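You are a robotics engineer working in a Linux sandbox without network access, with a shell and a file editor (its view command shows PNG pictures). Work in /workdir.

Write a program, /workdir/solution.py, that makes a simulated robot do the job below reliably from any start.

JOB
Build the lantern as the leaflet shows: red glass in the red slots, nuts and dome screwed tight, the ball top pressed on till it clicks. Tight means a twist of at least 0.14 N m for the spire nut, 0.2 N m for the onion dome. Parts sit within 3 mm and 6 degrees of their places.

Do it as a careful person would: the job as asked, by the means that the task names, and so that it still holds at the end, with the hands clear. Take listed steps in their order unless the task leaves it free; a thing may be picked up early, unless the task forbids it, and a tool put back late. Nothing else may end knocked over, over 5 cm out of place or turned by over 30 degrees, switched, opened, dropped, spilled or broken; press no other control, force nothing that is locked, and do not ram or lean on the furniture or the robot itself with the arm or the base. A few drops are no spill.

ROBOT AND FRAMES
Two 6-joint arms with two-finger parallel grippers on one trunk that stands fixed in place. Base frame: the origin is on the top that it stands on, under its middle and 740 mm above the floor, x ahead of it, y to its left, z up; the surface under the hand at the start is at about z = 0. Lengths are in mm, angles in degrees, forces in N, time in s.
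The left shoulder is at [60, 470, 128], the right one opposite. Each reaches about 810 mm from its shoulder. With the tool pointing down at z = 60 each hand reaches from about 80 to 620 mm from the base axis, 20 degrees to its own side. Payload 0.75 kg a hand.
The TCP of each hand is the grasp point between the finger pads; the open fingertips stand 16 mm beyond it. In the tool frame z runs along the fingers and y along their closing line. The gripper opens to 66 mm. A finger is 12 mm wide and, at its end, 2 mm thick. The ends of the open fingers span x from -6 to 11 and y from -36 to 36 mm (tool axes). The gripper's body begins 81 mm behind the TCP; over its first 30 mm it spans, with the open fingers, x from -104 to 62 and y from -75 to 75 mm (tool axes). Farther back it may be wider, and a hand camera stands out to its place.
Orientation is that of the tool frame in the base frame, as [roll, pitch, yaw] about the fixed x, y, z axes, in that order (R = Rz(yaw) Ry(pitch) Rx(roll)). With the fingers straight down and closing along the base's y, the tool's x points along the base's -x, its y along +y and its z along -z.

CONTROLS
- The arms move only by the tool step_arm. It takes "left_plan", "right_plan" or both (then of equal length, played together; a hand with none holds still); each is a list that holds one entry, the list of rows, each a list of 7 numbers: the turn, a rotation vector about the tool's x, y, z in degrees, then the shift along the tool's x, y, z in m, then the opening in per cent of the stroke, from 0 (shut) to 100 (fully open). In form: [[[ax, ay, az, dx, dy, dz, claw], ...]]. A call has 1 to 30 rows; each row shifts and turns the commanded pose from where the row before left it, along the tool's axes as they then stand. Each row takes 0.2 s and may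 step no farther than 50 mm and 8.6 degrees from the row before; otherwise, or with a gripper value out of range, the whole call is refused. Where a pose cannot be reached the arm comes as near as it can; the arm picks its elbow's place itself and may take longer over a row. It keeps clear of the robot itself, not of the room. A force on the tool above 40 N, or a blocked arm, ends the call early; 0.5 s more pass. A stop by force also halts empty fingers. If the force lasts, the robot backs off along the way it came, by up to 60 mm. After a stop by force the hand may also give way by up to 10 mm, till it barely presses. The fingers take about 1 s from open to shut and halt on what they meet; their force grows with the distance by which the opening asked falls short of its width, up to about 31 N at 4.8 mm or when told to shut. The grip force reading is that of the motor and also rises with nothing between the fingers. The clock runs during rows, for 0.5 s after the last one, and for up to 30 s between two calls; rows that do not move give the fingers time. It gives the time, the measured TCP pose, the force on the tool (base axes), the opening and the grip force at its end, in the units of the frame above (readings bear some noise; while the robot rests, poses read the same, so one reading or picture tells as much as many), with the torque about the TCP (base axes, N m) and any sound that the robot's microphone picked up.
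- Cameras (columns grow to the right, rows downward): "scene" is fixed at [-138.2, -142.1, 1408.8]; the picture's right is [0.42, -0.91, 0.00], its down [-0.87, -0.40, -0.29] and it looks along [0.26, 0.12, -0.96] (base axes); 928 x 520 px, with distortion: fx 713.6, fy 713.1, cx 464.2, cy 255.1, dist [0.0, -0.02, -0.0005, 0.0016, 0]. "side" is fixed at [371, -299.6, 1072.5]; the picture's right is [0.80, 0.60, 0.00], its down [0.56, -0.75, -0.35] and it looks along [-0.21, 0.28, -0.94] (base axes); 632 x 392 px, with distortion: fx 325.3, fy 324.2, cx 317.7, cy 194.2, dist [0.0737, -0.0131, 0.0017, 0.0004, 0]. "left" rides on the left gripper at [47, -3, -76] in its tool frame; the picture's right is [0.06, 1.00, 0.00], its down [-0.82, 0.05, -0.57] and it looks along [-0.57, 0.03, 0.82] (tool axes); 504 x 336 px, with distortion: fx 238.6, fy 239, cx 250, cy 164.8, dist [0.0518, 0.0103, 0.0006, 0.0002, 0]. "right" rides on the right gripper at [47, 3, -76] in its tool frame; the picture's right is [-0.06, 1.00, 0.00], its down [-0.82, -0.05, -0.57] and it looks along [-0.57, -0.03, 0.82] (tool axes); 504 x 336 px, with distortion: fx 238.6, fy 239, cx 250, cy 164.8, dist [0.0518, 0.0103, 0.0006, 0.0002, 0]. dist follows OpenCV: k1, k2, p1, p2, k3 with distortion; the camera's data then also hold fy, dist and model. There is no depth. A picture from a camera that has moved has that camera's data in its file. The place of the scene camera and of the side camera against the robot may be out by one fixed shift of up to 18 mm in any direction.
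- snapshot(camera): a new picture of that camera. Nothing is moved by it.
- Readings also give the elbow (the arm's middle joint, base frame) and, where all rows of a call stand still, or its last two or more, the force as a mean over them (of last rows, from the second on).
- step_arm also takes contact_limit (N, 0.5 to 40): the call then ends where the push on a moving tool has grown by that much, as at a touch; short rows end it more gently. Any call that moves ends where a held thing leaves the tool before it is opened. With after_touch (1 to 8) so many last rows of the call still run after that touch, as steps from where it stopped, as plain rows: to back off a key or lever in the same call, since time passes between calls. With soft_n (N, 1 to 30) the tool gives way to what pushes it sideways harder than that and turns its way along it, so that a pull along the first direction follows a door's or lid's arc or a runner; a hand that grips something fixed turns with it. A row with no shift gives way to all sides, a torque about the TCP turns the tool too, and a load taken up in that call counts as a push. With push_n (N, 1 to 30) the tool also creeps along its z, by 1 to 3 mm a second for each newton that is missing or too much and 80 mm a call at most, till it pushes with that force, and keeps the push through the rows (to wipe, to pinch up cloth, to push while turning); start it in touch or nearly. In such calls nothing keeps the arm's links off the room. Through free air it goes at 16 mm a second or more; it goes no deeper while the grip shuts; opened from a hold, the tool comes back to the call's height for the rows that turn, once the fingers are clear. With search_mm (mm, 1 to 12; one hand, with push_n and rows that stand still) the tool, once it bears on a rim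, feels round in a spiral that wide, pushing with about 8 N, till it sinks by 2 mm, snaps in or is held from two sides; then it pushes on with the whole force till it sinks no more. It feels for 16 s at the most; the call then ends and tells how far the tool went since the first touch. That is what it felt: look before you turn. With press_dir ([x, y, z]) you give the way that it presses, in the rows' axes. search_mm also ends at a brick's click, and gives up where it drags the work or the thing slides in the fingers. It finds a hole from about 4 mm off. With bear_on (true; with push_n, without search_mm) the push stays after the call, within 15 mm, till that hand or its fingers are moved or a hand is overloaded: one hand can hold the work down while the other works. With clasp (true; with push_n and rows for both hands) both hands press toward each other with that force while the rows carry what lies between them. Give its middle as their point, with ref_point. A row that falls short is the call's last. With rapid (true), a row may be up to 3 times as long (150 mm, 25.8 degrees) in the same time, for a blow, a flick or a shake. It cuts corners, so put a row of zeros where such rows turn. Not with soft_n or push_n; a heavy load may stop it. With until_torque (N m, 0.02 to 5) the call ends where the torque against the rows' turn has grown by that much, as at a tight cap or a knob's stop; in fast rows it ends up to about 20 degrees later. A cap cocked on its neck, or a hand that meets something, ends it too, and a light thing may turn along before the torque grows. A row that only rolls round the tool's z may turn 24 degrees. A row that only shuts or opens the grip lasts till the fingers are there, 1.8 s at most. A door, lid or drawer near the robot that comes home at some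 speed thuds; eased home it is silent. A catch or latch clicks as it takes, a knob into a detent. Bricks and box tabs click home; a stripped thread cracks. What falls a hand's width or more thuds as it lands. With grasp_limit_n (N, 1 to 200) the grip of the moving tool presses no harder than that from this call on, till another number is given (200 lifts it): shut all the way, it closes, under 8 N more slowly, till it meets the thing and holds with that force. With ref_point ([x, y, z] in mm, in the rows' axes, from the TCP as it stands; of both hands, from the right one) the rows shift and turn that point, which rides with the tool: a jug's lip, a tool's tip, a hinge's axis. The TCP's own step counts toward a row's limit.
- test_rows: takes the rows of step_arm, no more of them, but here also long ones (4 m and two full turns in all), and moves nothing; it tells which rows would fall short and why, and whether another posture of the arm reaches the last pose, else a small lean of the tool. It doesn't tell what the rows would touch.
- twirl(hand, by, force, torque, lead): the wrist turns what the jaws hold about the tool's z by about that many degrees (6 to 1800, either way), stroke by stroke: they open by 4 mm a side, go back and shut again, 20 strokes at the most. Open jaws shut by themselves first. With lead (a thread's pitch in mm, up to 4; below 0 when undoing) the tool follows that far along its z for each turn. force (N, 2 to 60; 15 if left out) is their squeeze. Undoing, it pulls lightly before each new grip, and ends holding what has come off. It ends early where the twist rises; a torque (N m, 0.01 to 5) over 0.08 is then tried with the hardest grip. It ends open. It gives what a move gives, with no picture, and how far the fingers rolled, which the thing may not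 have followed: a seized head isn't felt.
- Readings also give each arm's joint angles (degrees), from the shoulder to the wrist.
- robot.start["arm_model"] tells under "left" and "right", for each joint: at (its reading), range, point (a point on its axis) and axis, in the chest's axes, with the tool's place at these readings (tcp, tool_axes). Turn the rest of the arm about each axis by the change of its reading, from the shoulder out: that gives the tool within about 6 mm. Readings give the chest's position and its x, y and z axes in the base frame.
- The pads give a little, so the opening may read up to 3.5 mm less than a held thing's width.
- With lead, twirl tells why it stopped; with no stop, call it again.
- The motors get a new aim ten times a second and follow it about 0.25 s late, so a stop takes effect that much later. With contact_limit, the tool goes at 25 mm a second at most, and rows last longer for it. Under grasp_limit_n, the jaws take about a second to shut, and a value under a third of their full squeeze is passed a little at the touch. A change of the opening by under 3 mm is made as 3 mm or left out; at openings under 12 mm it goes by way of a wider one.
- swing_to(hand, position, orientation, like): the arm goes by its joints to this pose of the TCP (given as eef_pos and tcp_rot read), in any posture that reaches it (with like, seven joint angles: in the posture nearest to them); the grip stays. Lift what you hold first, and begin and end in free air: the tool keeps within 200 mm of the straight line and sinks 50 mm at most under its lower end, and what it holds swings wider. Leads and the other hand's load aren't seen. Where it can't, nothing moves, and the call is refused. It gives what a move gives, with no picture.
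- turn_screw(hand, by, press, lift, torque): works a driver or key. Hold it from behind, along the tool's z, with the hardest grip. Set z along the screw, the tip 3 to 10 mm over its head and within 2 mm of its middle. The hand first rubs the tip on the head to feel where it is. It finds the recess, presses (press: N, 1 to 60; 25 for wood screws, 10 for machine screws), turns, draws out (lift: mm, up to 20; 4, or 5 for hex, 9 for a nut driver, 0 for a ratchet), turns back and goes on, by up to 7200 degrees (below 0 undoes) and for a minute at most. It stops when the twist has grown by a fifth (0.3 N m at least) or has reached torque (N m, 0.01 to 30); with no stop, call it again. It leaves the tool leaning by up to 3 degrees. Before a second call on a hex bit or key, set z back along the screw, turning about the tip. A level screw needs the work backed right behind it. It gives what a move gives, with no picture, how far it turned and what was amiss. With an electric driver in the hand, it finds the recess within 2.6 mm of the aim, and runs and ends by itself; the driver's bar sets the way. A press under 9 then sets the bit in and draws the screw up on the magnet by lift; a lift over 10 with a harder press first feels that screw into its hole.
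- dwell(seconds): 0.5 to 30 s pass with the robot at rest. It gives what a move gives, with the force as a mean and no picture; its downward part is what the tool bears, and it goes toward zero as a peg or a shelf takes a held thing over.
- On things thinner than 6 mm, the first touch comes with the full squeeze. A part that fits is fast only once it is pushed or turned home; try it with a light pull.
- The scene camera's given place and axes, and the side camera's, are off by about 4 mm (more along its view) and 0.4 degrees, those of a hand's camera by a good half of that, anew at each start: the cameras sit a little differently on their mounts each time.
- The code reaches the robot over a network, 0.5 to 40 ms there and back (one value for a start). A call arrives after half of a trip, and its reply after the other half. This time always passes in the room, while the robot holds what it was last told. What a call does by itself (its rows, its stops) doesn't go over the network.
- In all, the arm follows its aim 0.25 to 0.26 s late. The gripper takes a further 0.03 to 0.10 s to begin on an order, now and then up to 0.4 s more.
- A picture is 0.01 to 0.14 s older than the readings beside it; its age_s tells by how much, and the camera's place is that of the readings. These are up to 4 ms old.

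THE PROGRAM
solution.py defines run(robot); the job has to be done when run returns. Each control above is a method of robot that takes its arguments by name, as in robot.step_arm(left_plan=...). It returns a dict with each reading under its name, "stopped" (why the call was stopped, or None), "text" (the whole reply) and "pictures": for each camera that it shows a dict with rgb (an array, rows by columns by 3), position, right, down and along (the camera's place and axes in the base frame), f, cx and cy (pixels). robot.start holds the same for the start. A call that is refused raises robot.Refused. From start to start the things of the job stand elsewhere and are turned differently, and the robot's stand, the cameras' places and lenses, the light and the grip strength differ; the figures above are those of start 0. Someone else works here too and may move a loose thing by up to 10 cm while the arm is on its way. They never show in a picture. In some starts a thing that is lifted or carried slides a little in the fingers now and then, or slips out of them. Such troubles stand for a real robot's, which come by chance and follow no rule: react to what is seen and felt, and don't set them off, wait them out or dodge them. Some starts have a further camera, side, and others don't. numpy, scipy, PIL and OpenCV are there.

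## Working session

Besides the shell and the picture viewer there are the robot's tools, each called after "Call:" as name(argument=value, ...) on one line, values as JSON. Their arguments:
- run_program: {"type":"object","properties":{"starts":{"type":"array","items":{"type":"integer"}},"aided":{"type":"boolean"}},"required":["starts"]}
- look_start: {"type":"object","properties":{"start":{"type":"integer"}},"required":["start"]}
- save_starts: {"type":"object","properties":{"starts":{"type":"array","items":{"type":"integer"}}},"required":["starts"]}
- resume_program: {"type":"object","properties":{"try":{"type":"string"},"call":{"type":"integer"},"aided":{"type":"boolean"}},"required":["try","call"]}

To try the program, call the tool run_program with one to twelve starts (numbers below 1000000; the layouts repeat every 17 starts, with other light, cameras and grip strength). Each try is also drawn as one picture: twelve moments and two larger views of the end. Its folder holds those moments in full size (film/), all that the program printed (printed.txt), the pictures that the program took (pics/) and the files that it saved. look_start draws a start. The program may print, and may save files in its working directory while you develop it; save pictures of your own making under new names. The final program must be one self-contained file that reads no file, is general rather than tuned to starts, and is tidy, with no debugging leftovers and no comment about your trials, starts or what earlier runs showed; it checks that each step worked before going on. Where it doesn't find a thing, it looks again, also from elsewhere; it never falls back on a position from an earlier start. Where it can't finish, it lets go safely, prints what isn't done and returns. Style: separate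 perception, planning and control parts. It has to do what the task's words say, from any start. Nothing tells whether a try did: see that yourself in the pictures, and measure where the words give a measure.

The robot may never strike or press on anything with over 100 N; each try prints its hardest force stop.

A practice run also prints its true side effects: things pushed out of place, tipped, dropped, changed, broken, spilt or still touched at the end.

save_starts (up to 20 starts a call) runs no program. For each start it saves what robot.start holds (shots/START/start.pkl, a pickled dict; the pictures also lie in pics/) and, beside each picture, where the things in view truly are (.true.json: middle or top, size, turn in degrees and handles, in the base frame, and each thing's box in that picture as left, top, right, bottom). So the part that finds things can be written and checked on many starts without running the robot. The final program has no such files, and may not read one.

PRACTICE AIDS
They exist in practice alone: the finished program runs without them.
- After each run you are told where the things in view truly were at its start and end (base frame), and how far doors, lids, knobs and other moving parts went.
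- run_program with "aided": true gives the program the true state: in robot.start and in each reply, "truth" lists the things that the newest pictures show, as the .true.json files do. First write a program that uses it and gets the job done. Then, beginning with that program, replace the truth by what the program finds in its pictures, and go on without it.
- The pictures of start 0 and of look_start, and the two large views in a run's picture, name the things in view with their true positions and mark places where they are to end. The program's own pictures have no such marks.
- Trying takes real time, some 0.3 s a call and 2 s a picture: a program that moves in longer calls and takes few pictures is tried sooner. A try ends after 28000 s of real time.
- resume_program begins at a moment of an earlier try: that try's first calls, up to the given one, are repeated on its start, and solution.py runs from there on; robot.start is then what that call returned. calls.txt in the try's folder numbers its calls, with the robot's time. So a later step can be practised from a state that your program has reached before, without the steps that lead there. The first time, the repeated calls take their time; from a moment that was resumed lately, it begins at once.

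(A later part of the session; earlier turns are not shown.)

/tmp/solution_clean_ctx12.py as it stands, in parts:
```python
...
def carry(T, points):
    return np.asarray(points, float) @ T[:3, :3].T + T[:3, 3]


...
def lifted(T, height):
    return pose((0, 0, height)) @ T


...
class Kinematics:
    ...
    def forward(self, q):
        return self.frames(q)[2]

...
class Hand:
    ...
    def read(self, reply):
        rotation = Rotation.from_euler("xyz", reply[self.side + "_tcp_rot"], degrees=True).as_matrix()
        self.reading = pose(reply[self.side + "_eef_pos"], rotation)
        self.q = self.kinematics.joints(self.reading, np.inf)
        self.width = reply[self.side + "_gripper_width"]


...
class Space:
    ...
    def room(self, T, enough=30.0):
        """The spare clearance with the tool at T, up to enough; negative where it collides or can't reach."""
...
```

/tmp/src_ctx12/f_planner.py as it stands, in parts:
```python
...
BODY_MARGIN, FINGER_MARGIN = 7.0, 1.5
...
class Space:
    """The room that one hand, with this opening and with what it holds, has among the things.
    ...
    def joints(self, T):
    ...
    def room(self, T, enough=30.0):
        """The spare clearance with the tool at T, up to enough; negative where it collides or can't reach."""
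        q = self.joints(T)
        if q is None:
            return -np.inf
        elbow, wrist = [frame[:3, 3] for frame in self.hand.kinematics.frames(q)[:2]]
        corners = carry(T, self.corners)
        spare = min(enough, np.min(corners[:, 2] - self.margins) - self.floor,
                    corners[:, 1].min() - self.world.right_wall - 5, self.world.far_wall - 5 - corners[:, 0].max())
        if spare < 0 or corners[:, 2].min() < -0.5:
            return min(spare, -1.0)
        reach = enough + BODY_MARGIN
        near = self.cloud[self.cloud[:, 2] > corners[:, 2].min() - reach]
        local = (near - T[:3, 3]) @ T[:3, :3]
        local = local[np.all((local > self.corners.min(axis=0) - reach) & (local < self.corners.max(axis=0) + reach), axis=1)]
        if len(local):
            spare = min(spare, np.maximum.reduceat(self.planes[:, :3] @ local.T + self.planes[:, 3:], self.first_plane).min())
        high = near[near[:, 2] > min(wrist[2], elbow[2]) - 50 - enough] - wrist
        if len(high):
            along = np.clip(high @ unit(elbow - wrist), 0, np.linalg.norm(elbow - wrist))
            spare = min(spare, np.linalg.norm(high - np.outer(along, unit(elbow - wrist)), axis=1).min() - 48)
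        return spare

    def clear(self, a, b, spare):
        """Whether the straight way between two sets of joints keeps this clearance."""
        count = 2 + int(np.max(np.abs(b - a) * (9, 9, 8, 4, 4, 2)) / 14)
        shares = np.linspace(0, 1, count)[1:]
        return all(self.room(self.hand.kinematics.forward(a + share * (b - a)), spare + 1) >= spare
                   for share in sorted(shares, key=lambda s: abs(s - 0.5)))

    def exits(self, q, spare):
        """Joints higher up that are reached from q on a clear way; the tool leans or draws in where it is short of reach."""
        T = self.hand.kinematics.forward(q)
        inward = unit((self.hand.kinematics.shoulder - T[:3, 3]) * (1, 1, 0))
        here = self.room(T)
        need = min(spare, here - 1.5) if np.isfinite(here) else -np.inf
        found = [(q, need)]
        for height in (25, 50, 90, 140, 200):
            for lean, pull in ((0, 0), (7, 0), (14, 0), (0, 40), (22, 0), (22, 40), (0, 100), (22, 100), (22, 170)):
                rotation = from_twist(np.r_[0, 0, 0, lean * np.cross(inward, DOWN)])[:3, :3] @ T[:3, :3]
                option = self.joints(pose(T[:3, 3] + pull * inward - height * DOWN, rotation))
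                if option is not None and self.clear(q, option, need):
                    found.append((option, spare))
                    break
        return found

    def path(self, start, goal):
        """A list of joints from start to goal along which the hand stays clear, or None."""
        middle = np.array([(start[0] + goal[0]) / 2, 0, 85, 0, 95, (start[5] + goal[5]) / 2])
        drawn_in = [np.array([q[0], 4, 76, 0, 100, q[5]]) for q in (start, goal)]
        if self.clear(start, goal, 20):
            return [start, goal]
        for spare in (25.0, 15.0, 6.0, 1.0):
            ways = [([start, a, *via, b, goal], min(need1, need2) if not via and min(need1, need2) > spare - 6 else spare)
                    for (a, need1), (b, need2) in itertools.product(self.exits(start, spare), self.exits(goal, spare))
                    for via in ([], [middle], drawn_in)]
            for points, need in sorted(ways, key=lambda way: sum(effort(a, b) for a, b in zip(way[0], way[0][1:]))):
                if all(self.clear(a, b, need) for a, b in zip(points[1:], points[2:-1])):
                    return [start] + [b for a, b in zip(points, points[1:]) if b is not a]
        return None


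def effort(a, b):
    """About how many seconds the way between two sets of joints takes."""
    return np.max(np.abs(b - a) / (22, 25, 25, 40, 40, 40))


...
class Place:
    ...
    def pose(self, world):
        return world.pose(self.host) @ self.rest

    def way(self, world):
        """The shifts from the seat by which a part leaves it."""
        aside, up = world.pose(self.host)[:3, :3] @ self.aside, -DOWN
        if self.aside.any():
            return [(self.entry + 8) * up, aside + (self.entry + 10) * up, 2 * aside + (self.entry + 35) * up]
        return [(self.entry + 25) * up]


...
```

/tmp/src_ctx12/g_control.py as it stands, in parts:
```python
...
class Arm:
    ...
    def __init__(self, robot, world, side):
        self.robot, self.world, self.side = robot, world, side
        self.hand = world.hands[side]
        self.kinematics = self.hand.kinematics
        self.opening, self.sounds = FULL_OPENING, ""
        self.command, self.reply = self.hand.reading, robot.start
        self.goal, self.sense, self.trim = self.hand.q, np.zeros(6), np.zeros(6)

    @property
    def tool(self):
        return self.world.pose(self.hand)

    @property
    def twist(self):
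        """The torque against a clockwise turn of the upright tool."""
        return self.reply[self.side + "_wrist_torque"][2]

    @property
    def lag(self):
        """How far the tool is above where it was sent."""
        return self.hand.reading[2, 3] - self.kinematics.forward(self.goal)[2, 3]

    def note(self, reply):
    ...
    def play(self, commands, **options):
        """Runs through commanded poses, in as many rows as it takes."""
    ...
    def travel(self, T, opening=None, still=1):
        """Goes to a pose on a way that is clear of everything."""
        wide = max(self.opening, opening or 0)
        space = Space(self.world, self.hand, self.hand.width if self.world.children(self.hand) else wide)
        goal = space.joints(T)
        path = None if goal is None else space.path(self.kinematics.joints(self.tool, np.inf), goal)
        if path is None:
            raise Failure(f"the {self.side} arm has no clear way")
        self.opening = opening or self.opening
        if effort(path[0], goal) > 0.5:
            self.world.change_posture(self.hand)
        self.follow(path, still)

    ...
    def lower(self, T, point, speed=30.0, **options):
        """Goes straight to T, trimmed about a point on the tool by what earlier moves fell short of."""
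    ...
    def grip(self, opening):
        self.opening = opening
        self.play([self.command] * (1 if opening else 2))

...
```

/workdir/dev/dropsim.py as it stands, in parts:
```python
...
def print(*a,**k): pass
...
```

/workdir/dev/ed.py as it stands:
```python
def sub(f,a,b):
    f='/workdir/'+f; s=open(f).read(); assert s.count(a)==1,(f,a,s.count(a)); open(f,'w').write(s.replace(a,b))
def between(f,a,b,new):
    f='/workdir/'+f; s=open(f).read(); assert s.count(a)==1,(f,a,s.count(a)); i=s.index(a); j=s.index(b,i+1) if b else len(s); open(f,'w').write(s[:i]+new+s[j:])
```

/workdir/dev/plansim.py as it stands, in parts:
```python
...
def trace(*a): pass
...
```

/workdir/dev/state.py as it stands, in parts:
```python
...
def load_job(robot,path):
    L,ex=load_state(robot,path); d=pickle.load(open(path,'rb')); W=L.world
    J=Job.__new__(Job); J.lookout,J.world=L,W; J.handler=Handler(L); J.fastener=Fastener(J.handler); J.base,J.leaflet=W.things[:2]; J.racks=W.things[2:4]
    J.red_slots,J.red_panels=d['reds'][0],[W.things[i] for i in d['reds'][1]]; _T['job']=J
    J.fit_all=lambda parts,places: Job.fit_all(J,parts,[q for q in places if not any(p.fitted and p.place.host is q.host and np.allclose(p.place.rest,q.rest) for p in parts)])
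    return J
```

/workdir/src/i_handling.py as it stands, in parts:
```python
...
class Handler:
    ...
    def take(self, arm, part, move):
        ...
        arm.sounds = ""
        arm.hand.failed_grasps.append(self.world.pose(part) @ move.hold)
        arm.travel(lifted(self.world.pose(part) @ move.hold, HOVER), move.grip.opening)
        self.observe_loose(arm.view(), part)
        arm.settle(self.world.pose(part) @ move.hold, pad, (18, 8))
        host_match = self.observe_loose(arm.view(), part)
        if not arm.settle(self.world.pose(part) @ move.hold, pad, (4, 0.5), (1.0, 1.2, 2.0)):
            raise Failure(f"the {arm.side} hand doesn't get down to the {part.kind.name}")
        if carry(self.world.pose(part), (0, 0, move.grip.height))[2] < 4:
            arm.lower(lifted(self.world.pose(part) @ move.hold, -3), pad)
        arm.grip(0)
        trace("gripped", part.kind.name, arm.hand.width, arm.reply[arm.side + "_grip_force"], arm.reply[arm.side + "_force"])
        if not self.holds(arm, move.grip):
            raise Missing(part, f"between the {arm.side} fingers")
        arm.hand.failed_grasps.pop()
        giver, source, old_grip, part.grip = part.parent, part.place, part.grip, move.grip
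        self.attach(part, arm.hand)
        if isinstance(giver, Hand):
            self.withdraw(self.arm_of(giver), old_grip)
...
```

```bash
cd /workdir && sed -n 100,135p runs/032_start36/trace.txt | cut -c1-260; cat src/z_job.py
```

```text
[86 959s] held 42.90 [-0.21 -3.3   1.3   2.2  -0.23  0.06]
[87 960s] settle 8.50 [ 0.73  4.4   8.35  1.69 -0.07  0.05] [0. 0. 0. 0. 0. 0.]
[88 961s] settle 5.50 [-0.04  0.9   3.9   1.39 -0.09  0.06] [-0.51 -3.08 -4.17 -0.51  0.02 -0.03]
[89 962s] settle 3.00 [-0.35  0.14  1.24  0.91 -0.03  0.11] [-0.49 -3.71 -6.12 -0.92  0.05 -0.07]
[90 962s] sink -2 reached -0.83 [-0.53  0.43  1.17  0.82 -0.01 -0.03] [-0.7, 3.2, 7.7]
[93 965s] fit 93 panel match 0.95 n 85 cost 0.49 d [ 1.24 -0.11  0.96 -0.06  0.14 -0.02]
[93 965s] placed panel [ 1.25 -0.03  0.88 -0.04  0.14 -0.01]
[93 965s] move panel right 7.67 tilt 90.00 grip 44 44.60 5 direct False [290.   0. 150.]
[95 969s] fit 95 panel match 0.89 n 101 cost 0.70 d [-0.11 -0.08 -0.33  0.28  0.05 -0.04]
[96 971s] settle 18 [ 0.02  5.08  7.06  1.54 -0.02 -0.28] [0. 0. 0. 0. 0. 0.]
[97 972s] settle 8 [-0.25  2.06  3.83  1.36  0.04  0.1 ] [-0.01 -3.56 -3.53 -0.46  0.01  0.17]
[98 972s] fit 98 panel match 0.78 n 130 cost 1.28 d [ 0.15  0.4  -0.32  0.09 -0.03  0.11]
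[99 973s] settle 4 [-0.05  2.55  5.01  1.22 -0.01  0.13] [-0.01 -3.56 -3.53 -0.46  0.01  0.17]
[100 974s] settle 0.50 [-0.24  0.22  2.55  1.13  0.02  0.12] [ 0.02 -5.34 -6.04 -0.83  0.01  0.09]
[101 975s] settle 0.10 [-0.05 -0.77  0.28  0.81  0.01 -0.08] [ 0.19 -5.5  -7.31 -1.17  0.    0.02]
[103 976s] REPLY step_arm stopped in row 1 (right hand): the force on the tool passed its limit at 40 N (the readings are from after the stop); the commanded pose is now the measured one
[103 976s] PRINT The right arm stopped: stopped in row 1 (right hand): the force on the tool passed its limit at 40 N (the readings are from after the stop); the commanded pose is now the measured one
[104 977s] gripped panel 44.60 0.10 [-0.1, -0.8, 6.6]
[105 979s] lifted 43.20 [  66.71 -139.3    24.61]
[108 987s] fit 108 panel match 0.67 n 120 cost 1.20 d [-0.27  0.29 -0.69  0.04  0.01  0.01]
[108 987s] offered [290.03  -0.46 147.3 ] [-0.01  0.    1.  ] [ 41.38  60.13  47.03  82.95 107.27  66.74]
[108 987s] move panel left 5.93 tilt 20.00 grip 83 2.40 9 direct True [294.14  25.97  16.69]
[110 991s] fit 110 panel match 0.91 n 91 cost 2.35 d [ 0.67 -0.44  1.04 -0.23  0.15 -0.03]
[111 993s] settle 18 [ 1.88 -1.06 -3.11  0.03  0.22  0.05] [0. 0. 0. 0. 0. 0.]
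[112 994s] settle 8 [ 1.26 -0.53 -2.29  0.15  0.26  0.06] [-1.31  0.74  1.55 -0.01 -0.07 -0.03]
[113 994s] fit 113 panel match 0.90 n 130 cost 2.21 d [-0.51  0.33  0.93  0.15  0.16  0.1 ]
[114 995s] settle 4 [ 0.77  0.   -1.96  0.14  0.39 -0.13] [-1.31  0.74  1.55 -0.01 -0.07 -0.03]
[115 996s] settle 0.50 [ 0.41  0.1  -1.69  0.29  0.08  0.06] [-1.85  0.74  2.53 -0.05 -0.18  0.05]
[116 997s] settle 0.10 [ 0.2   0.3  -1.69  0.29  0.08  0.06] [-2.14  0.67  3.38 -0.14 -0.21  0.01]
[117 997s] settle -0.30 [-0.38  0.09 -1.49  0.24 -0.   -0.11] [-2.28  0.46  4.22 -0.23 -0.23 -0.02]
[118 998s] settle -0.70 [-1.21 -0.33 -0.68  0.04  0.24 -0.14] [-2.01  0.39  4.97 -0.3  -0.23  0.05]
[119 999s] settle -1.10 [-1.21 -0.15 -0.19 -0.1   0.21 -0.11] [-1.17  0.62  5.31 -0.31 -0.3   0.13]
[120 1000s] gripped panel 1.70 27.00 [-1.1, 0.9, -1.1]
[123 1007s] lifted 1.70 [290.55  -0.35 150.24]
[125 1012s] settle 8 [ 0.27  0.34 -2.47  0.28  0.29  0.26] [0. 0. 0. 0. 0. 0.]
[126 1013s] settle 4 [ 0.11 -0.68 -0.26  0.2   0.35  0.03] [-0.19 -0.24  1.23 -0.08 -0.09 -0.16]

# ======================================================================================
# The job
# ======================================================================================

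class Job:
    """The steps of the leaflet, and what to do when one of them goes wrong."""

    TRIES = 12

    def __init__(self, robot):
        self.lookout = Lookout(robot)
        self.world = self.lookout.world
        self.handler = Handler(self.lookout)
        self.fastener = Fastener(self.handler)
        self.base, self.leaflet = self.world.add(BASE), self.world.add(LEAFLET)
        self.racks = [self.world.add(COLUMN_RACK), self.world.add(PANEL_RACK)]
        for rack, kind, yaw, entry, sigmas in zip(self.racks, (COLUMN, PANEL), (0, 60), (PEG, 10),
                                                  ((1, 1, 0.2, 0.5, 0.5, 0), (1, 0.5, 0.3, 2.5, 0.3, 0.2))):
            for k in range(6):
                part = self.world.add(kind)
                self.world.put(part, rack, rack_place(k, yaw), sigmas)
                part.place = Place(rack, part.rest, entry)
        for kind in (ROOF, SOCKET, CANDLE, DOME, BALL, NUT, NUT, NUT):
            self.world.add(kind)
        self.red_slots, self.red_panels = [], []

    def parts(self, kind):
        return [thing for thing in self.world.things if thing.kind is kind]

    def survey(self):
        """Calibrates the hands on the base, finds everything and tells the colours."""
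        lookout, world = self.lookout, self.world
        views, close = lookout.find_first(self.base, self.leaflet)
        world.far_wall, world.right_wall, world.left_edge = table_edges(world, views)
        self.red_slots = red_slots(world, close, self.base)
        lookout.find(lookout.discover(views + close))
        self.red_panels = red_panels(world, views + close, self.parts(PANEL))
        trace_survey(self)

    def steps(self):
        """The leaflet's steps: like parts, and the places that they go to."""
        base, (roof,), (dome,) = self.base, self.parts(ROOF), self.parts(DOME)
        rods = [Place(base, rod_place(k, PLATE_TOP), (SHORT_ROD if k % 2 else LONG_ROD) - PLATE_TOP) for k in range(6)]
        slots = [Place(base, slot_place(k), SLOT_TOP - PLATE_TOP, polar(12, 60 * k + 30)) for k in range(6)]
        return [
            (self.parts(SOCKET), [Place(base, planar(0, 0, 0, PLATE_TOP), 6)]),
            (self.parts(CANDLE), [Place(base, planar(0, 0, 0, PLATE_TOP + 11), 17)]),
            (self.parts(COLUMN), rods),
            (self.red_panels, [slots[k] for k in self.red_slots]),
            ([p for p in self.parts(PANEL) if p not in self.red_panels], [slots[k] for k in range(6) if k not in self.red_slots]),
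            ([roof], [Place(base, planar(0, 0, 0, COLUMN_TOP), LONG_ROD - COLUMN_TOP)]),
            (self.parts(NUT), [Place(base, rod_place(k, ROOF_TOP), LONG_ROD - ROOF_TOP, stop=5.2) for k in (0, 2, 4)]),
            ([dome], [Place(roof, planar(0, 0, 0, DOME_SEAT), NECK_TOP - DOME_SEAT, stop=2.3)]),
            (self.parts(BALL), [Place(dome, planar(0, 0, 0, SHOULDER), SPIKE_TOP - SHOULDER, stop=1.3)]),
        ]

    def build(self):
        steps = self.steps()
        nuts, rods = next(step for step in steps if step[0][0].kind is NUT)
        for parts, places in steps:
            if parts[0].kind is COLUMN:
                self.stand_up([nut for nut in nuts if np.linalg.norm(self.world.relative(nut, self.base)[:2, 3]) < 150], rods[0])
            if parts[0].kind is ROOF:
                self.stand_up(nuts, rods[0])
            self.fit_all(parts, places)

    def stand_up(self, nuts, goal):
        """Stands nuts up before the lantern takes the room for it; those that can't be reached yet have to wait."""
        for nut in nuts:
            try:
                self.work_on(nut, goal, [], lambda: not nut.lost and is_upright(self.world.pose(nut)))
            except NoRoute as failure:
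                print(failure)

    def fit_all(self, parts, places):
        """Fits like parts to like places, first those that are far from the nearer arm; the others serve as stations."""
        def distance(T, hand):
            return np.linalg.norm(T[:3, 3] - hand.kinematics.shoulder)

        near, far = sorted(self.world.hands.values(), key=lambda hand: sum(distance(self.world.pose(p), hand) for p in parts))
        free = sorted(places, key=lambda place: -distance(place.pose(self.world), near))
        while free:
            loose = sorted((part for part in parts if not part.fitted), key=lambda part: distance(self.world.pose(part), far))
            held = [part for part in loose if isinstance(part.parent, Hand)]
            for goal, part in itertools.product(free, held or loose):
                try:
                    self.work_on(part, goal, [place for place in free if place is not goal], lambda: part.fitted)
                except NoRoute as failure:
                    print(failure)
                    if part.place not in free:
                        continue
                    part.fitted = True
                free.remove(part.place)
                trace_done(self, part)
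                break
            else:
                raise DeadEnd(f"no {parts[0].kind.name} can be brought to its place")

    def plan(self, part, goal, others):
        move = plan_next(self.world, part, goal, others)
        if move is None:
            raise NoRoute(f"no arm can bring this {part.kind.name} to that place")
        trace("move", part.kind.name, move.hand.side, move.cost, "tilt", np.arctan2(np.hypot(*move.hold[:2, 2]), -move.hold[2, 2]) / RAD, "grip", move.grip.height, move.grip.width, move.grip.beyond, "direct", move.place is goal, (self.world.pose(move.place.host) @ move.seat)[:3, 3])
        return move

    def work_on(self, part, goal, others, done):
        """Moves a part on towards its goal till done() holds, recovering from what goes wrong."""
        move, source, trouble = None, part.place, None
        for _ in range(self.TRIES):
            try:
                if trouble:
                    self.recover(part, move, source, trouble)
                trouble = None
                if done():
                    return
                if part.place is not goal and (part.place or not isinstance(part.parent, Hand)):
                    move, source = self.plan(part, goal, others), part.place
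                self.carry_out(part, move, goal)
            except Failure as failure:
                print(f"Trouble: {failure}.")
                trace_trouble(self, part, failure)
                trouble = failure
        raise DeadEnd(f"the {part.kind.name} can't be fitted")

    def carry_out(self, part, move, goal):
        """Does what is left to do of a move."""
        handler = self.handler
        arm = self.lookout.use(handler.arm_of(move.hand))
        if isinstance(move, Drag):
            handler.drag(arm, part, move)
            return
        if part.place is not move.place:
            if part.parent is not arm.hand:
                handler.take(arm, part, move)
            if move.place.holder:
                handler.offer(arm, part, move)
                return
            handler.insert(arm, part, move)
            handler.note_placed(part, move)
            if not move.place.stop:
                handler.let_go(arm, part)
                handler.check_placed(arm, part)
        if move.place.stop:
            self.fastener.fasten(arm, part, move)
        part.fitted = move.place is goal

    def recover(self, part, move, source, failure):
        """Draws the hand back and finds out where things are; a part may have stayed on or fallen onto one of its places."""
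        arm, foot = self.handler.arm_of(move.hand), self.world.pose(part)[:3, 3]
        missing = failure.thing if isinstance(failure, Missing) else None
        in_hand = isinstance(part.parent, Hand)
        held = in_hand and self.handler.holds(self.handler.arm_of(part.parent), part.grip)
        near = [place for place in (move.place, source)
                if place and place.host and np.hypot(*(place.pose(self.world)[:2, 3] - foot[:2])) < 25]
        if arm.opening == 0 and not (held and part.parent is arm.hand):
            arm.release(move.grip)
        arm.rise(max([HOVER] + [place.pose(self.world)[2, 3] + place.entry + 25 - foot[2] for place in near if held]))
        if not held and (in_hand or missing is part):
            self.find_part(part, near)
        elif missing not in (None, part) and not self.lookout.confirm(missing):
            self.lookout.find([self.world.lose(missing)])
        elif missing is None and not held:
            self.lookout.look_round(foot)
        self.lookout.find()

    def find_part(self, part, places):
        """Looks for a part on some places, whose rack may have been moved, and then on the table."""
        world, lookout, last = self.world, self.lookout, self.world.pose(part)
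        for place in places:
            world.lose(part)
            root = root_of(place.host)
            moved = root is not self.base and not lookout.confirm(root)
            views = None if moved else lookout.views_of(part.kind.shape, place.pose(world))
            world.put(part, place.host, lifted(place.rest, place.stop / 2), seat_play(part.kind))
            if moved:
                lookout.find([world.lose(root)])
            if lookout.confirm(part, views):
                part.place = None if is_astray(world, part, place) else place
                return
        world.put(part, None, last, np.zeros(6))
        lookout.find([world.lose(part)])

    def clear_hands(self):
        """Sets down whatever is still held, and parks the arms."""
        for arm in self.lookout.arms:
            for part in self.world.children(arm.hand):
                self.handler.set_down(self.lookout.use(arm), part)
            if arm.opening == 0:
                arm.release(PANEL.grip)
                arm.rise(HOVER)
        for arm in self.lookout.arms:
            self.lookout.park(arm)

    def undone(self):
        return [thing.kind.name for thing in self.world.things if thing.kind.grip and not thing.fitted]


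def run(robot):
    job = Job(robot)
    for stage in ((job.survey, job.build), (job.clear_hands,)):
        try:
            for step in stage:
                step()
        except (Failure, DeadEnd, robot.Refused) as failure:
            print(f"Stopped: {failure}.")
    print("Not fitted: " + ", ".join(job.undone()) if job.undone() else "The lantern is built.")
```

```bash
cd /workdir && export OMP_NUM_THREADS=1 OPENBLAS_NUM_THREADS=1; cat > dev/t58.py <<'EOF'
import pickle
L=pickle.load(open('/workdir/runs/032_start36/log.pkl','rb'))
d={n:(name,k,o) for n,name,k,o in L}
for n in list(range(73,79))+list(range(98,106)):
    if n in d and 'right_force' in d[n][2]: print(n,d[n][0],d[n][2]['right_eef_pos'],d[n][2]['right_tcp_rot'],d[n][2]['right_force'],d[n][2]['right_gripper_width'],d[n][2]['right_joint angles'])
print(d[103][2]['text'][:900])
EOF
python3 dev/t58.py; grep -h "gripped panel 4" runs/*/trace.txt | tail -30; grep -l "passed its limit" runs/*/trace.txt
```

```text
74 step_arm [79.9, 71.1, 21.1] [178.2, -14.0, -150.7] [0.7, 6.6, 5.8] 63.0 [83.4, 50.4, 0.0, 50.8, 12.4, 85.8, 52.5]
75 step_arm [79.8, 70.5, 16.1] [178.3, -14.3, -150.2] [1.1, 3.8, 6.2] 63.0 [83.3, 50.8, 0.0, 51.2, 12.5, 85.5, 51.9]
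76 step_arm [79.8, 70.6, 16.2] [178.2, -14.4, -150.2] [1.4, 11.7, 12.3] 63.4 [83.2, 50.8, 0.0, 51.2, 12.7, 85.4, 51.8]
77 step_arm [80.8, 70.3, 16.1] [178.3, -14.3, -150.5] [0.2, -4.0, 8.9] 43.2 [83.2, 50.8, 0.0, 51.2, 12.6, 85.4, 52.0]
78 step_arm [80.3, 71.0, 46.5] [178.6, -14.7, -150.5] [-0.8, -1.6, -9.6] 43.2 [83.2, 49.9, 0.0, 47.1, 12.7, 90.7, 53.1]
99 step_arm [105.7, -145.4, 25.5] [-178.0, 0.4, -18.4] [0.2, 3.0, 7.3] 63.0 [82.0, 6.3, 0.0, 124.1, -0.1, 47.6, -79.6]
100 step_arm [105.5, -147.7, 19.5] [-178.1, 0.4, -18.4] [-0.7, 2.4, 6.2] 63.0 [82.0, 6.8, 0.0, 124.9, -0.1, 46.3, -79.6]
101 step_arm [105.7, -148.6, 17.2] [-178.4, 0.3, -18.6] [-2.1, -8.7, 4.4] 63.0 [81.9, 7.2, 0.0, 124.9, -0.1, 46.2, -79.5]
102 step_arm [105.7, -148.4, 17.1] [-178.4, 0.3, -18.6] [-1.7, -2.0, 19.3] 63.4 [81.9, 7.3, 0.0, 124.9, 0.0, 46.2, -79.5]
103 step_arm [104.5, -151.8, 16.6] [-179.1, 0.3, -18.9] [-0.8, -2.6, -2.0] 44.6 [82.0, 7.1, 0.0, 125.3, 0.1, 46.7, -79.2]
104 swing_to [104.4, -152.0, 16.6] [-179.1, 0.3, -18.9] [-0.1, -0.8, 6.6] 44.6 [82.0, 7.1, 0.0, 125.2, 0.2, 46.7, -79.3]
105 step_arm [104.9, -152.6, 40.2] [-178.9, 0.1, -19.1] [0.8, 0.4, -10.3] 43.2 [82.0, 3.8, 0.0, 123.9, -0.1, 51.2, -78.8]
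t: 976.4
left_eef_pos: [302.3, 471.6, 337.2]
left_tcp_rot: [178.7, 1.5, 177.6]
left_force: [0.9, -0.3, 1.3]
left_mean force: [-0.11, -0.88, -0.16]
left_wrist_torque: [0.0, 0.02, 0.03]
left_gripper_width: 66.0
left_grip_force: 0.1
left_joint angles: [0.7, -19.4, 0.0, 88.7, -1.4, 109.2, -2.2]
left_elbow: [16.0, 471.0, 431.1]
right_eef_pos: [104.5, -151.8, 16.6]
right_tcp_rot: [-179.1, 0.3, -18.9]
right_force: [-0.8, -2.6, -2.0]
right_mean force: [-2.67, -6.41, 23.83]
right_wrist_torque: [0.43, -0.06, -0.05]
right_gripper_width: 44.6
right_grip_force: 1.5
right_joint angles: [82.0, 7.1, 0.0, 125.3, 0.1, 46.7, -79.2]
right_elbow: [73.0, -375.0, 418.0]
right joints allow a turn about the tool's z of: [250.0, -90.0]
chest position: [0.1, -0.0, 128.1]
chest axes: [[1.0, 0.0, 0.0], [0.0, 1.0, 0.0], [0.0, 0.0, 1.0]]
stops so far: 3, the hardest at 40 N
stopped in row 1 (right hand): the force on 
[273 1088s] gripped panel 4.30 27.80 [-0.3, 1.1, 7.3]
[341 1172s] gripped panel 42.90 27.30 [8.2, -11.6, -0.4]
[23 789s] gripped panel 42.90 27.00 [14.7, -21.1, 10.2]
[99 896s] gripped panel 43.20 27.00 [4.7, -3.8, 7.9]
[438 583s] gripped panel 42.80 26.30 [-0.4, -2.9, 8.6]
[554 779s] gripped panel 42.50 31.70 [0.3, 4.8, 17.5]
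[35 834s] gripped panel 43.20 26.40 [5.0, -3.3, 16.9]
[77 942s] gripped panel 43.20 27.00 [0.2, -4.0, 8.9]
[104 977s] gripped panel 44.60 0.10 [-0.1, -0.8, 6.6]
runs/020_start27/trace.txt
runs/025_start39/trace.txt
runs/032_start36/trace.txt
```

```bash
cd /workdir && export OMP_NUM_THREADS=1 OPENBLAS_NUM_THREADS=1; cat > /tmp/e.py <<'EOF'
exec(open('/workdir/dev/ed.py').read())
sub('src/f_planner.py','''        if spare < 0 or corners[:, 2].min() < -0.5:
            return min(spare, -1.0)
        reach = enough + BODY_MARGIN
''','''        if corners[:, 2].min() < -0.5:
            spare = min(spare, -1.0)
        if spare < min(enough - 1, 0):
            return spare
        reach = max(enough, 0) + BODY_MARGIN
''')
sub('src/f_planner.py','''min(wrist[2], elbow[2]) - 50 - enough] - wrist''','''min(wrist[2], elbow[2]) - 43 - reach] - wrist''')
sub('src/f_planner.py','''        found = [(q, need)]
''','''        found = [(q, need)]
''')
sub('src/f_planner.py','''min(need1, need2) if not via and min(need1, need2) > spare - 6 else spare)''','''min(need1, need2) if not via and min(need1, need2) > max(spare - 6, 0) else spare)''')
sub('src/f_planner.py','''                    break
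        return found
''','''                    break
        trace("exits", spare, here, len(found)) if here < 1.5 else None
        return found
''')
sub('src/i_handling.py','''        if carry(self.world.pose(part), (0, 0, move.grip.height))[2] < 4:
            arm.lower(lifted(self.world.pose(part) @ move.hold, -3), pad)
''','''        for depth in (1, 2, 3) if carry(self.world.pose(part), (0, 0, move.grip.height))[2] < 4 else ():
            if arm.support < 10:
                arm.lower(lifted(self.world.pose(part) @ move.hold, -depth), pad)
''')
sub('src/g_control.py','''    @property
    def lag(self):''','''    @property
    def support(self):
        """The upward force on the tool."""
        return self.reply[self.side + "_force"][2]

    @property
    def lag(self):''')
sub('src/g_control.py','''        self.opening = opening
        self.play([self.command] * (1 if opening else 2))
''','''        self.opening = opening
        if not self.play([self.command] * (1 if opening else 2)):
            self.play([self.command] * 2)
''')
EOF
python3 /tmp/e.py; cat dev/final.py; cat dev/plansim.py | head -80
```

```text
"""Builds the self-contained solution.py: the sources without tracing and resume helpers."""
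import ast,glob,re
text='\n'.join(open(f).read().rstrip('\n')+'\n' for f in sorted(glob.glob('/workdir/src/[a-z]_*.py')))
lines=text.split('\n'); drop=set()
for n in ast.walk(ast.parse(text)):
    if isinstance(n,ast.Expr) and isinstance(n.value,ast.Call) and isinstance(n.value.func,ast.Name) and n.value.func.id.startswith('trace'):
        drop|=set(range(n.lineno-1,n.end_lineno))
text='\n'.join(l for i,l in enumerate(lines) if i not in drop)
open('/workdir/solution.py','w').write(text)
tree=ast.parse(text)
for f in ast.walk(tree):
    if isinstance(f,ast.FunctionDef):
        st={n.id for n in ast.walk(f) if isinstance(n,ast.Name) and isinstance(n.ctx,ast.Store)}|{a.arg for a in f.args.args}
        ld={n.id for n in ast.walk(f) if isinstance(n,ast.Name) and isinstance(n.ctx,ast.Load)}
        if st-ld-{'_','self'}: print('unused in',f.name,st-ld-{'_','self'})
print(len(text.split('\n')),'lines; longest',max(map(len,text.split('\n'))),'trace' in text)
"""Plan-only simulation of the whole job from found states; optionally with loose things shifted at random."""
import sys; sys.path.insert(0,'/workdir/dev')
exec(open('/workdir/dev/t31.py').read().split("if __name__")[0])
def trace(*a): pass
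def trace_done(*a): pass
def trace_trouble(*a): pass
class Sim(Job):
    drop=0; rng=np.random.default_rng(0)
    def fall(self,part):
        W=self.world; rng=self.rng; T0=W.pose(part)
        cl=cKDTree(np.vstack([carry(W.pose(o),o.kind.shape.cloud) for o in W.present([part])]+[carry(T,s.cloud) for s,T in W.fixtures]))
        for _ in range(200):
            c=T0[:3,3]*(1,1,0)+polar(rng.uniform(40,130),rng.uniform(0,360))
            T=planar(*c[:2],rng.uniform(0,360),8 if part.kind is COLUMN else 1.2)@turn(1,90)@turn(2,0 if part.kind is COLUMN else 90)@pose(-part.kind.shape.centre)
            if cl.query(carry(T,part.kind.shape.cloud))[0].min()>9: W.put(part,None,T,np.zeros(6)); return
    def carry_out(self,part,move,goal):
        W=self.world
        if part.kind.is_long and part.parent in self.racks and self.rng.random()<self.drop: self.fall(part); return
        if move.place.holder:
            for h in W.hands.values(): h.q=PARKED.copy()
            move.hand.q=move.place.holder.q; move.hand.width=move.grip.width; W.put(part,move.hand,inverse(W.pose(move.hand))@move.seat,np.zeros(6)); part.place=move.place
            self.log.append((part.kind.name+' fetch',move.hand.side[0],round(float(move.cost),1),move.hand.q.round(),move.grip.height)); return
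        self.handler.note_placed(part,move); part.fitted=move.place is goal
        if move.place.stop: part.rest=move.place.rest
        for h in W.hands.values(): h.q=PARKED.copy()
        move.hand.q=move.hand.kinematics.joints(lifted(W.pose(move.place.host)@move.seat@move.hold,20))
        if move.hand.q is None: move.hand.q=PARKED.copy()
        self.log.append((part.kind.name,move.hand.side[0],round(float(move.cost),1),int(round(np.arctan2(np.hypot(*move.hold[:2,2]),-move.hold[2,2])/RAD)),part.fitted))
def shake(W,rng,kinds):
    for t in W.things:
        if t.kind in kinds and t.parent is None:
            cl=cKDTree(np.vstack([carry(W.pose(o),o.kind.shape.cloud) for o in W.present([t,*W.children(t)])]+[carry(T,s.cloud) for s,T in W.fixtures])[:,:2])
            T0=W.pose(t); c=carry(T0,t.kind.shape.centre)*(1,1,0)
            for _ in range(100):
                T=pose(c+polar(rng.uniform(30,100),rng.uniform(0,360)))@turn(2,rng.uniform(-180,180) if t.kind.shape.radius<80 else rng.uniform(-25,25))@pose(-c)@T0
                p=carry(T,t.kind.shape.cloud)
                if cl.query(p[:,:2])[0].min()>20 and 100<p[:,0].mean()<560 and abs(p[:,1].mean())<480: W.put(t,None,T,np.zeros(6)); break
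def sim(run,seed=0,only=None):
    J=load_job(None,f'/workdir/runs/{run}/state_found.pkl'); J.__class__=Sim; J.log=[]; J.drop=float(os.environ.get('DROP',0)); W=J.world
    if seed: shake(W,np.random.default_rng(seed),(NUT,BALL,DOME,SOCKET,CANDLE,ROOF))
    t=time.time()
    try: J.build(); r='ok'
    except DeadEnd as e: r='DEAD '+str(e); cv2.imwrite(f'/tmp/dead_{run}_{seed}.png',plot(W,run)); os.chdir('/tmp'); save_state(J.lookout,f'dead_{run}_{seed}')
    from collections import Counter
    print(run,seed,r,dict(Counter(l[0] for l in J.log)),'max',max(l[2] for l in J.log),f'{time.time()-t:.0f}s',[l[1:4] for l in J.log if l[0]=='nut'],[l[1:] for l in J.log if 'fetch' in l[0]],flush=True)
if __name__=='__main__':
    for a in sys.argv[2:]:
        for seed in eval(sys.argv[1]): sim(a,seed)
```

```bash
cd /workdir && export OMP_NUM_THREADS=1 OPENBLAS_NUM_THREADS=1; cat > /tmp/e.py <<'EOF'
exec(open('/workdir/dev/ed.py').read())
sub('src/f_planner.py','''        trace("exits", spare, here, len(found)) if here < 1.5 else None
''','''        trace_exits(spare, here, found)
''')
EOF
python3 /tmp/e.py; cat >> dev/trace.py <<'EOF'


def trace_exits(spare, here, found):
    if here < 1.5:
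        trace("tight exit", spare, here, len(found))
EOF
cat dev/trace.py | head -120; python3 dev/build.py src/z_job.py dev/state.py dev/trace.py; python3 dev/names.py
cat > dev/t58.py <<'EOF'
exec(open('/workdir/dev/t31.py').read().split("\nif __name__")[0])
def trace_exits(*a): print(a[:2],len(a[2]))
L=pickle.load(open('/workdir/runs/032_start36/log.pkl','rb'))
J=load_job(None,'/workdir/runs/032_start36/state_trouble80.pkl'); W=J.world; H=W.hands['right']
d={n:(name,k,o) for n,name,k,o in L}
H.read(d[78][2])
sp=Space(W,H,H.width)
p=sp.path(sp.joints(W.pose(H)),np.array([96,23,104,-15,61,-58.]))
print(p and [H.kinematics.forward(q)[:3,3].round() for q in p])
EOF
python3 dev/t58.py
```

```text
# ---- development tracing ----
import pickle, time as _time
np.set_printoptions(linewidth=220,suppress=True,precision=2)
_T={'t':0,'n':0,'pic':0,'robot':None,'log':[],'views':[]}
def _fmt(a):
    if isinstance(a,(float,np.floating)): return f'{a:.2f}'
    return str(a).replace('np.float64','').replace('np.float32','')
cv2.setNumThreads(1)
_F=open('trace.txt','w'); _print=print
def trace(*a): _print(f"[{_T['n']} {_T['t']:.0f}s]",*map(_fmt,a),file=_F,flush=True)
def print(*a): trace('PRINT',*a)
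def _draw(world,view,items,name):
    pic=view.picture; s=2
    im=cv2.resize(cv2.LUT(np.ascontiguousarray(pic.rgb[...,::-1]),(255*(np.arange(256)/255)**.8).astype(np.uint8)),None,fx=s,fy=s)
    for sh,T,others,col in items:
        for p in Outline(pic,sh,T,others).pixels: cv2.circle(im,tuple(((p+.5)*s*16-8).astype(int)),10,col,-1,cv2.LINE_AA,4)
    cv2.imwrite(name,im,[cv2.IMWRITE_JPEG_QUALITY,85])
def trace_fit(world,view,thing,fit,which=()):
    E=world.relative(thing,view.hand.camera,view); n=getattr(view,'n',0)
    if fit is None: trace('fit',n,thing.kind.name,None)
    else: trace('fit',n,thing.kind.name,'match',fit.match,'n',fit.count,'cost',fit.cost,'d',to_twist(inverse(E)@fit.T),*(['LOOSE'] if which and not which[0] else []))
    o=world.in_view(view,[thing])
    _draw(world,view,[(thing.kind.shape,E,o,(255,0,255))]+([(thing.kind.shape,fit.T,o,(0,255,0))] if fit else []),f"f{n:04d}_{thing.kind.name.replace(' ','_')}.jpg")
def _truth(kind,p):
    key={'socket':'socket','candle':'short candle','column':'lantern column','panel':' panel','roof':'roof','nut':'nut','dome':'onion','ball':'ball','base':'lantern base','column rack':'column board','panel rack':'panel rack','leaflet':'leaflet'}[kind.name]
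    ts=[t for t in _T.get('truth',[]) if key in t['name']]
    if not ts: return ''
    t=min(ts,key=lambda t:np.linalg.norm(np.array(t['centre'])-p)); return f"TRUE {t['name']} {t['centre']} yaw {t['yaw']} tilt {t['tilt']} z {t['foot_top_z']}"
def trace_survey(job):
    W=job.world
    for t in W.things:
        if t.parent is None: p=carry(W.pose(t),t.kind.shape.centre); trace('FOUND',t.kind.name,t.lost,p,heading(W.pose(t)[:,0]),W.pose(t)[2,2])
    for h in W.hands.values(): trace(h.side,W.x[h.index],W.x[h.camera.index])
    trace('walls',W.far_wall,W.right_wall,W.left_edge,'reds',job.red_slots,[W.things.index(p) for p in job.red_panels]); save_state(job.lookout,'found')
def trace_done(job,part):
    W=job.world; p=carry(W.pose(part),part.kind.shape.centre); n=sum(t.fitted for t in W.things)
    trace('DONE',n,part.kind.name,p,_truth(part.kind,p)); save_state(job.lookout,f'done{n}')
def trace_hunt(W,thing,score,match,shares):
    T=W.pose(thing); p=carry(T,thing.kind.shape.centre)
    trace('HUNTED',thing.kind.name,score,'match',match,'shares',[s and round(float(s),2) for s in shares],p,'tilt',np.arccos(T[2,2])/RAD,'head',heading(T[:,2]),_truth(thing.kind,p))
def trace_trouble(job,part,failure):
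    W=job.world; p=carry(W.pose(part),part.kind.shape.centre)
    import traceback; trace('TROUBLE',failure,p,[f.name for f in traceback.extract_tb(failure.__traceback__)][2:],_truth(part.kind,p)); save_state(job.lookout,f"trouble{_T['n']}")
_jinit=Job.__init__
def _jinit2(self,robot): _jinit(self,robot); _T['job']=self
Job.__init__=_jinit2
_init=Lookout.__init__
def _init2(self,robot): _init(self,robot); _T['L']=self
Lookout.__init__=_init2
_travel=Arm.travel
def _travel2(self,T,*a,**k):
    try: return _travel(self,T,*a,**k)
    except Failure as e:
        save_state(_T['L'],f"noway{_T['n']}",T=T,side=self.side); raise
Arm.travel=_travel2
_view=Arm.view
def _view2(self):
    v=_view(self); v.n=_T['n']; _T['views'].append((v.n,self.side,[(v.joints[h],v.widths[h]) for h in self.world.hands.values()])); return v
Arm.view=_view2
class _Spy:
    def __init__(s,r): s._r=r; s.start=r.start; s.Refused=r.Refused
    def __getattr__(s,name):
        f=getattr(s._r,name)
        def g(**k):
            o=f(**k); _T['n']+=1; _T['t']=o.get('t',_T['t']); _T['last']=o
            if name!='snapshot': _T['log'].append((_T['n'],name,k,{a:b for a,b in o.items() if a not in('pictures','truth')}))
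            if 'truth' in o: _T['truth']=o['truth']
            odd=[l for l in o['text'].split('\n') if l.split(':')[0] not in _KEYS and 'mean force' not in l and 'joints allow' not in l and 'stops so far' not in l] if name!='snapshot' else []
            if odd: trace('REPLY',name,' | '.join(odd))
            return o
        return g
_KEYS={'t','chest position','chest axes'}|{h+'_'+k for h in('left','right') for k in('eef_pos','tcp_rot','force','wrist_torque','gripper_width','grip_force','joint angles','elbow')}
_run=run
def run(robot):
    t0=_time.time()
    try: _run(_Spy(robot))
    except Exception:
        import traceback; print(''.join(traceback.format_exc().splitlines(True)[-12:]))
    finally:
        if 'L' in _T: save_state(_T['L'],'end')
        pickle.dump(_T['log'],open('log.pkl','wb')); pickle.dump(_T['views'],open('views.pkl','wb')); import resource; trace('real',_time.time()-t0,'cpu',_time.process_time(),'MB',resource.getrusage(0).ru_maxrss//1024)
        L=open('trace.txt').read().split('\n'); _print('troubles',sum('TROUBLE' in l for l in L),'|',L[-4][:100],'|',L[-2])


def trace_exits(spare, here, found):
    if here < 1.5:
        trace("tight exit", spare, here, len(found))
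unused ['finger_solids', 'load_job']
unused methods []
(25.0, np.float64(-1.9826708837928013)) 5
(25.0, np.float64(7.288966689931556)) 5
(15.0, np.float64(-1.9826708837928013)) 5
(15.0, np.float64(7.288966689931556)) 5
(6.0, np.float64(-1.9826708837928013)) 5
(6.0, np.float64(7.288966689931556)) 5
(1.0, np.float64(-1.9826708837928013)) 5
(1.0, np.float64(7.288966689931556)) 6
None
```

```bash
cd /workdir && export OMP_NUM_THREADS=1 OPENBLAS_NUM_THREADS=1; cat > /tmp/e.py <<'EOF'
exec(open('/workdir/dev/ed.py').read())
between('src/f_planner.py','''    def path(self, start, goal):''','''def effort(a, b):''','''    def path(self, start, goal):
        """A list of joints from start to goal along which the hand stays clear, or None."""
        middle = np.array([(start[0] + goal[0]) / 2, 0, 85, 0, 95, (start[5] + goal[5]) / 2])
        drawn_in = [np.array([q[0], 4, 76, 0, 100, q[5]]) for q in (start, goal)]
        off_the_pole = np.array([10 * np.sign(self.hand.kinematics.shoulder[1]), 0, 0, 0, 0, 0])
        if self.clear(start, goal, 20):
            return [start, goal]
        for spare in (25.0, 15.0, 6.0, 1.0):
            ways = []
            for (a, need1), (b, need2) in itertools.product(self.exits(start, spare), self.exits(goal, spare)):
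                ways.append(([start, a, b, goal], min(need1, need2) if min(need1, need2) > max(spare - 6, 0) else spare))
                ways += [([start, a, *via, b, goal], spare) for via in ([middle], drawn_in)]
            for points, need in sorted(ways, key=lambda way: sum(effort(a, b) for a, b in zip(way[0], way[0][1:]))):
                if all(self.clear(a, b, need) for a, b in zip(points[1:], points[2:-1])):
                    return [start] + [b for a, b in zip(points, points[1:]) if b is not a]
        return None


''')
EOF
cat dev/ed.py; sed -n 1,40p dev/t31.py
```

```text
def sub(f,a,b):
    f='/workdir/'+f; s=open(f).read(); assert s.count(a)==1,(f,a,s.count(a)); open(f,'w').write(s.replace(a,b))
def between(f,a,b,new):
    f='/workdir/'+f; s=open(f).read(); assert s.count(a)==1,(f,a,s.count(a)); i=s.index(a); j=s.index(b,i+1) if b else len(s); open(f,'w').write(s[:i]+new+s[j:])
import sys; sys.path.insert(0,'/workdir/dev')
exec(open('/workdir/dev/lib.py').read()); exec(open('/workdir/src/z_job.py').read())
def plot(W,name):
    im=np.full((820,1200,3),255,np.uint8)
    px=lambda p:(int(600-p[1]),int(780-p[0]))
    for t in W.present():
        for p in carry(W.pose(t),t.kind.shape.cloud): cv2.circle(im,px(p),1,(0,0,255) if t.kind is NUT else (120,120,120),-1)
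        if t.kind is NUT: cv2.line(im,px(W.pose(t)[:3,3]),px(carry(W.pose(t),(0,0,45))),(255,0,0),1)
    for sh,T in W.fixtures:
        for p in carry(T,sh.cloud): cv2.circle(im,px(p),1,(0,0,0),-1)
    cv2.putText(im,name,(10,30),0,1,(0,0,0),2)
    return im
if __name__=='__main__':
  ims=[]
  for s in (17,24,26):
    J=load_job(None,f'/workdir/runs/020_start{s}/state_end.pkl'); W=J.world
    for n in J.parts(NUT): T=W.pose(n); print(s,n.fitted,T[:3,3],T[:3,2])
    ims.append(plot(W,str(s)))
  mont(ims,2,0.65)
```

```bash
cd /workdir && export OMP_NUM_THREADS=1 OPENBLAS_NUM_THREADS=1; cat > /tmp/e.py <<'EOF'
exec(open('/workdir/dev/ed.py').read())
sub('src/f_planner.py','''        if self.clear(start, goal, 20):
''','''        off_the_pole = np.array([12 * np.sign(self.hand.kinematics.shoulder[1]), 0, 0, 0, 0, 0])
        if self.clear(start, goal, 20):
''')
sub('src/f_planner.py','''                    for via in ([], [middle], drawn_in)]''','''                    for via in ([], [middle], drawn_in, [a + off_the_pole, b + off_the_pole])]''')
EOF
python3 /tmp/e.py; python3 dev/t58.py;  python3 dev/build.py src/z_job.py dev/state.py dev/trace.py; python3 dev/names.py
```

```text
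(25.0, np.float64(-1.9826708837928013)) 5
(25.0, np.float64(7.288966689931556)) 5
(15.0, np.float64(-1.9826708837928013)) 5
(15.0, np.float64(7.288966689931556)) 5
(6.0, np.float64(-1.9826708837928013)) 5
(6.0, np.float64(7.288966689931556)) 5
(1.0, np.float64(-1.9826708837928013)) 5
(1.0, np.float64(7.288966689931556)) 6
None
unused ['finger_solids', 'load_job']
unused methods []
```

```bash
cd /workdir && export OMP_NUM_THREADS=1 OPENBLAS_NUM_THREADS=1; cat >> dev/t58.py <<'EOF'
s=sp.joints(W.pose(H)); g=np.array([96,23,104,-15,61,-58.])
for a,n in sp.exits(s,1.0):
    print(a.round(),n,[round(sp.room(H.kinematics.forward(a+np.array([-12*f,0,0,0,0,0]))),1) for f in (0,.1,.2,.5,1)])
for a,n in sp.exits(g,1.0):
    print(a.round(),n,[round(sp.room(H.kinematics.forward(a+np.array([-12*f,0,0,0,0,0]))),1) for f in (0,.1,.2,.5,1)])
print(W.hands['left'].q, W.pose(W.hands['left'])[:3,3])
EOF
python3 dev/t58.py | tail -13
```

```text
[83. 61. 36. 13. 91. 58.] -3.4826708837928013 [np.float64(-2.0), np.float64(-2.0), np.float64(-2.1), np.float64(-1.7), np.float64(-17.7)]
[83. 60. 33. 13. 95. 59.] 1.0 [np.float64(-0.4), np.float64(-0.3), np.float64(-0.4), np.float64(9.0), np.float64(-13.4)]
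[ 83.  60.  28.  13. 100.  60.] 1.0 [np.float64(8.9), np.float64(9.0), np.float64(9.0), np.float64(14.3), np.float64(-7.0)]
[83. 52. 35. 14. 94. 58.] 1.0 [np.float64(3.7), np.float64(5.5), np.float64(2.8), np.float64(14.8), np.float64(11.4)]
[82. 46. 36. 14. 92. 58.] 1.0 [np.float64(-0.3), np.float64(0.1), np.float64(1.5), np.float64(15.8), 30.0]
(1.0, np.float64(7.288966689931556)) 6
[ 96.  23. 104. -15.  61. -58.] 1.0 [np.float64(7.3), np.float64(6.4), np.float64(11.6), np.float64(5.3), np.float64(1.0)]
[ 96.  20. 102. -14.  65. -59.] 1.0 [np.float64(3.9), np.float64(6.5), np.float64(13.4), np.float64(5.0), np.float64(6.3)]
[ 96.  18. 100. -14.  70. -61.] 1.0 [np.float64(5.0), np.float64(7.1), np.float64(14.8), np.float64(5.1), np.float64(5.9)]
[ 96.  15.  96. -13.  77. -62.] 1.0 [np.float64(5.2), np.float64(7.3), np.float64(15.0), np.float64(5.1), np.float64(6.1)]
[ 96.  12.  89. -13.  86. -64.] 1.0 [np.float64(6.6), np.float64(6.4), np.float64(12.7), np.float64(5.4), np.float64(8.8)]
[ 97.   2.  89. -15.  83. -62.] 1.0 [np.float64(20.5), np.float64(24.8), np.float64(27.4), np.float64(20.2), np.float64(19.4)]
[ -0.74  -8.19  77.5    1.44 109.24   2.13] [298.51 469.96 337.32]
```

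```bash
cd /workdir && export OMP_NUM_THREADS=1 OPENBLAS_NUM_THREADS=1; cat > /tmp/e.py <<'EOF'
exec(open('/workdir/dev/ed.py').read())
sub('src/f_planner.py','''        off_the_pole = np.array([12 * np.sign(self.hand.kinematics.shoulder[1]), 0, 0, 0, 0, 0])
''','''        off_the_pole = np.outer((5, 10), (np.sign(self.hand.kinematics.shoulder[1]), 0, 0, 0, 0, 0))
''')
sub('src/f_planner.py','''[a + off_the_pole, b + off_the_pole])]''','''*zip(a + off_the_pole, b + off_the_pole))]''')
EOF
python3 /tmp/e.py; time python3 dev/t58.py | head -10;  python3 dev/build.py src/z_job.py dev/state.py dev/trace.py; python3 dev/names.py
```

```text
(25.0, np.float64(-1.9826708837928013)) 5
(25.0, np.float64(7.288966689931556)) 5
(15.0, np.float64(-1.9826708837928013)) 5
(15.0, np.float64(7.288966689931556)) 5
(6.0, np.float64(-1.9826708837928013)) 5
(6.0, np.float64(7.288966689931556)) 5
(1.0, np.float64(-1.9826708837928013)) 5
(1.0, np.float64(7.288966689931556)) 6
None
(1.0, np.float64(-1.9826708837928013)) 5
unused ['finger_solids', 'load_job']
unused methods []
real	0m2.300s
user	0m2.244s
sys	0m0.051s
```

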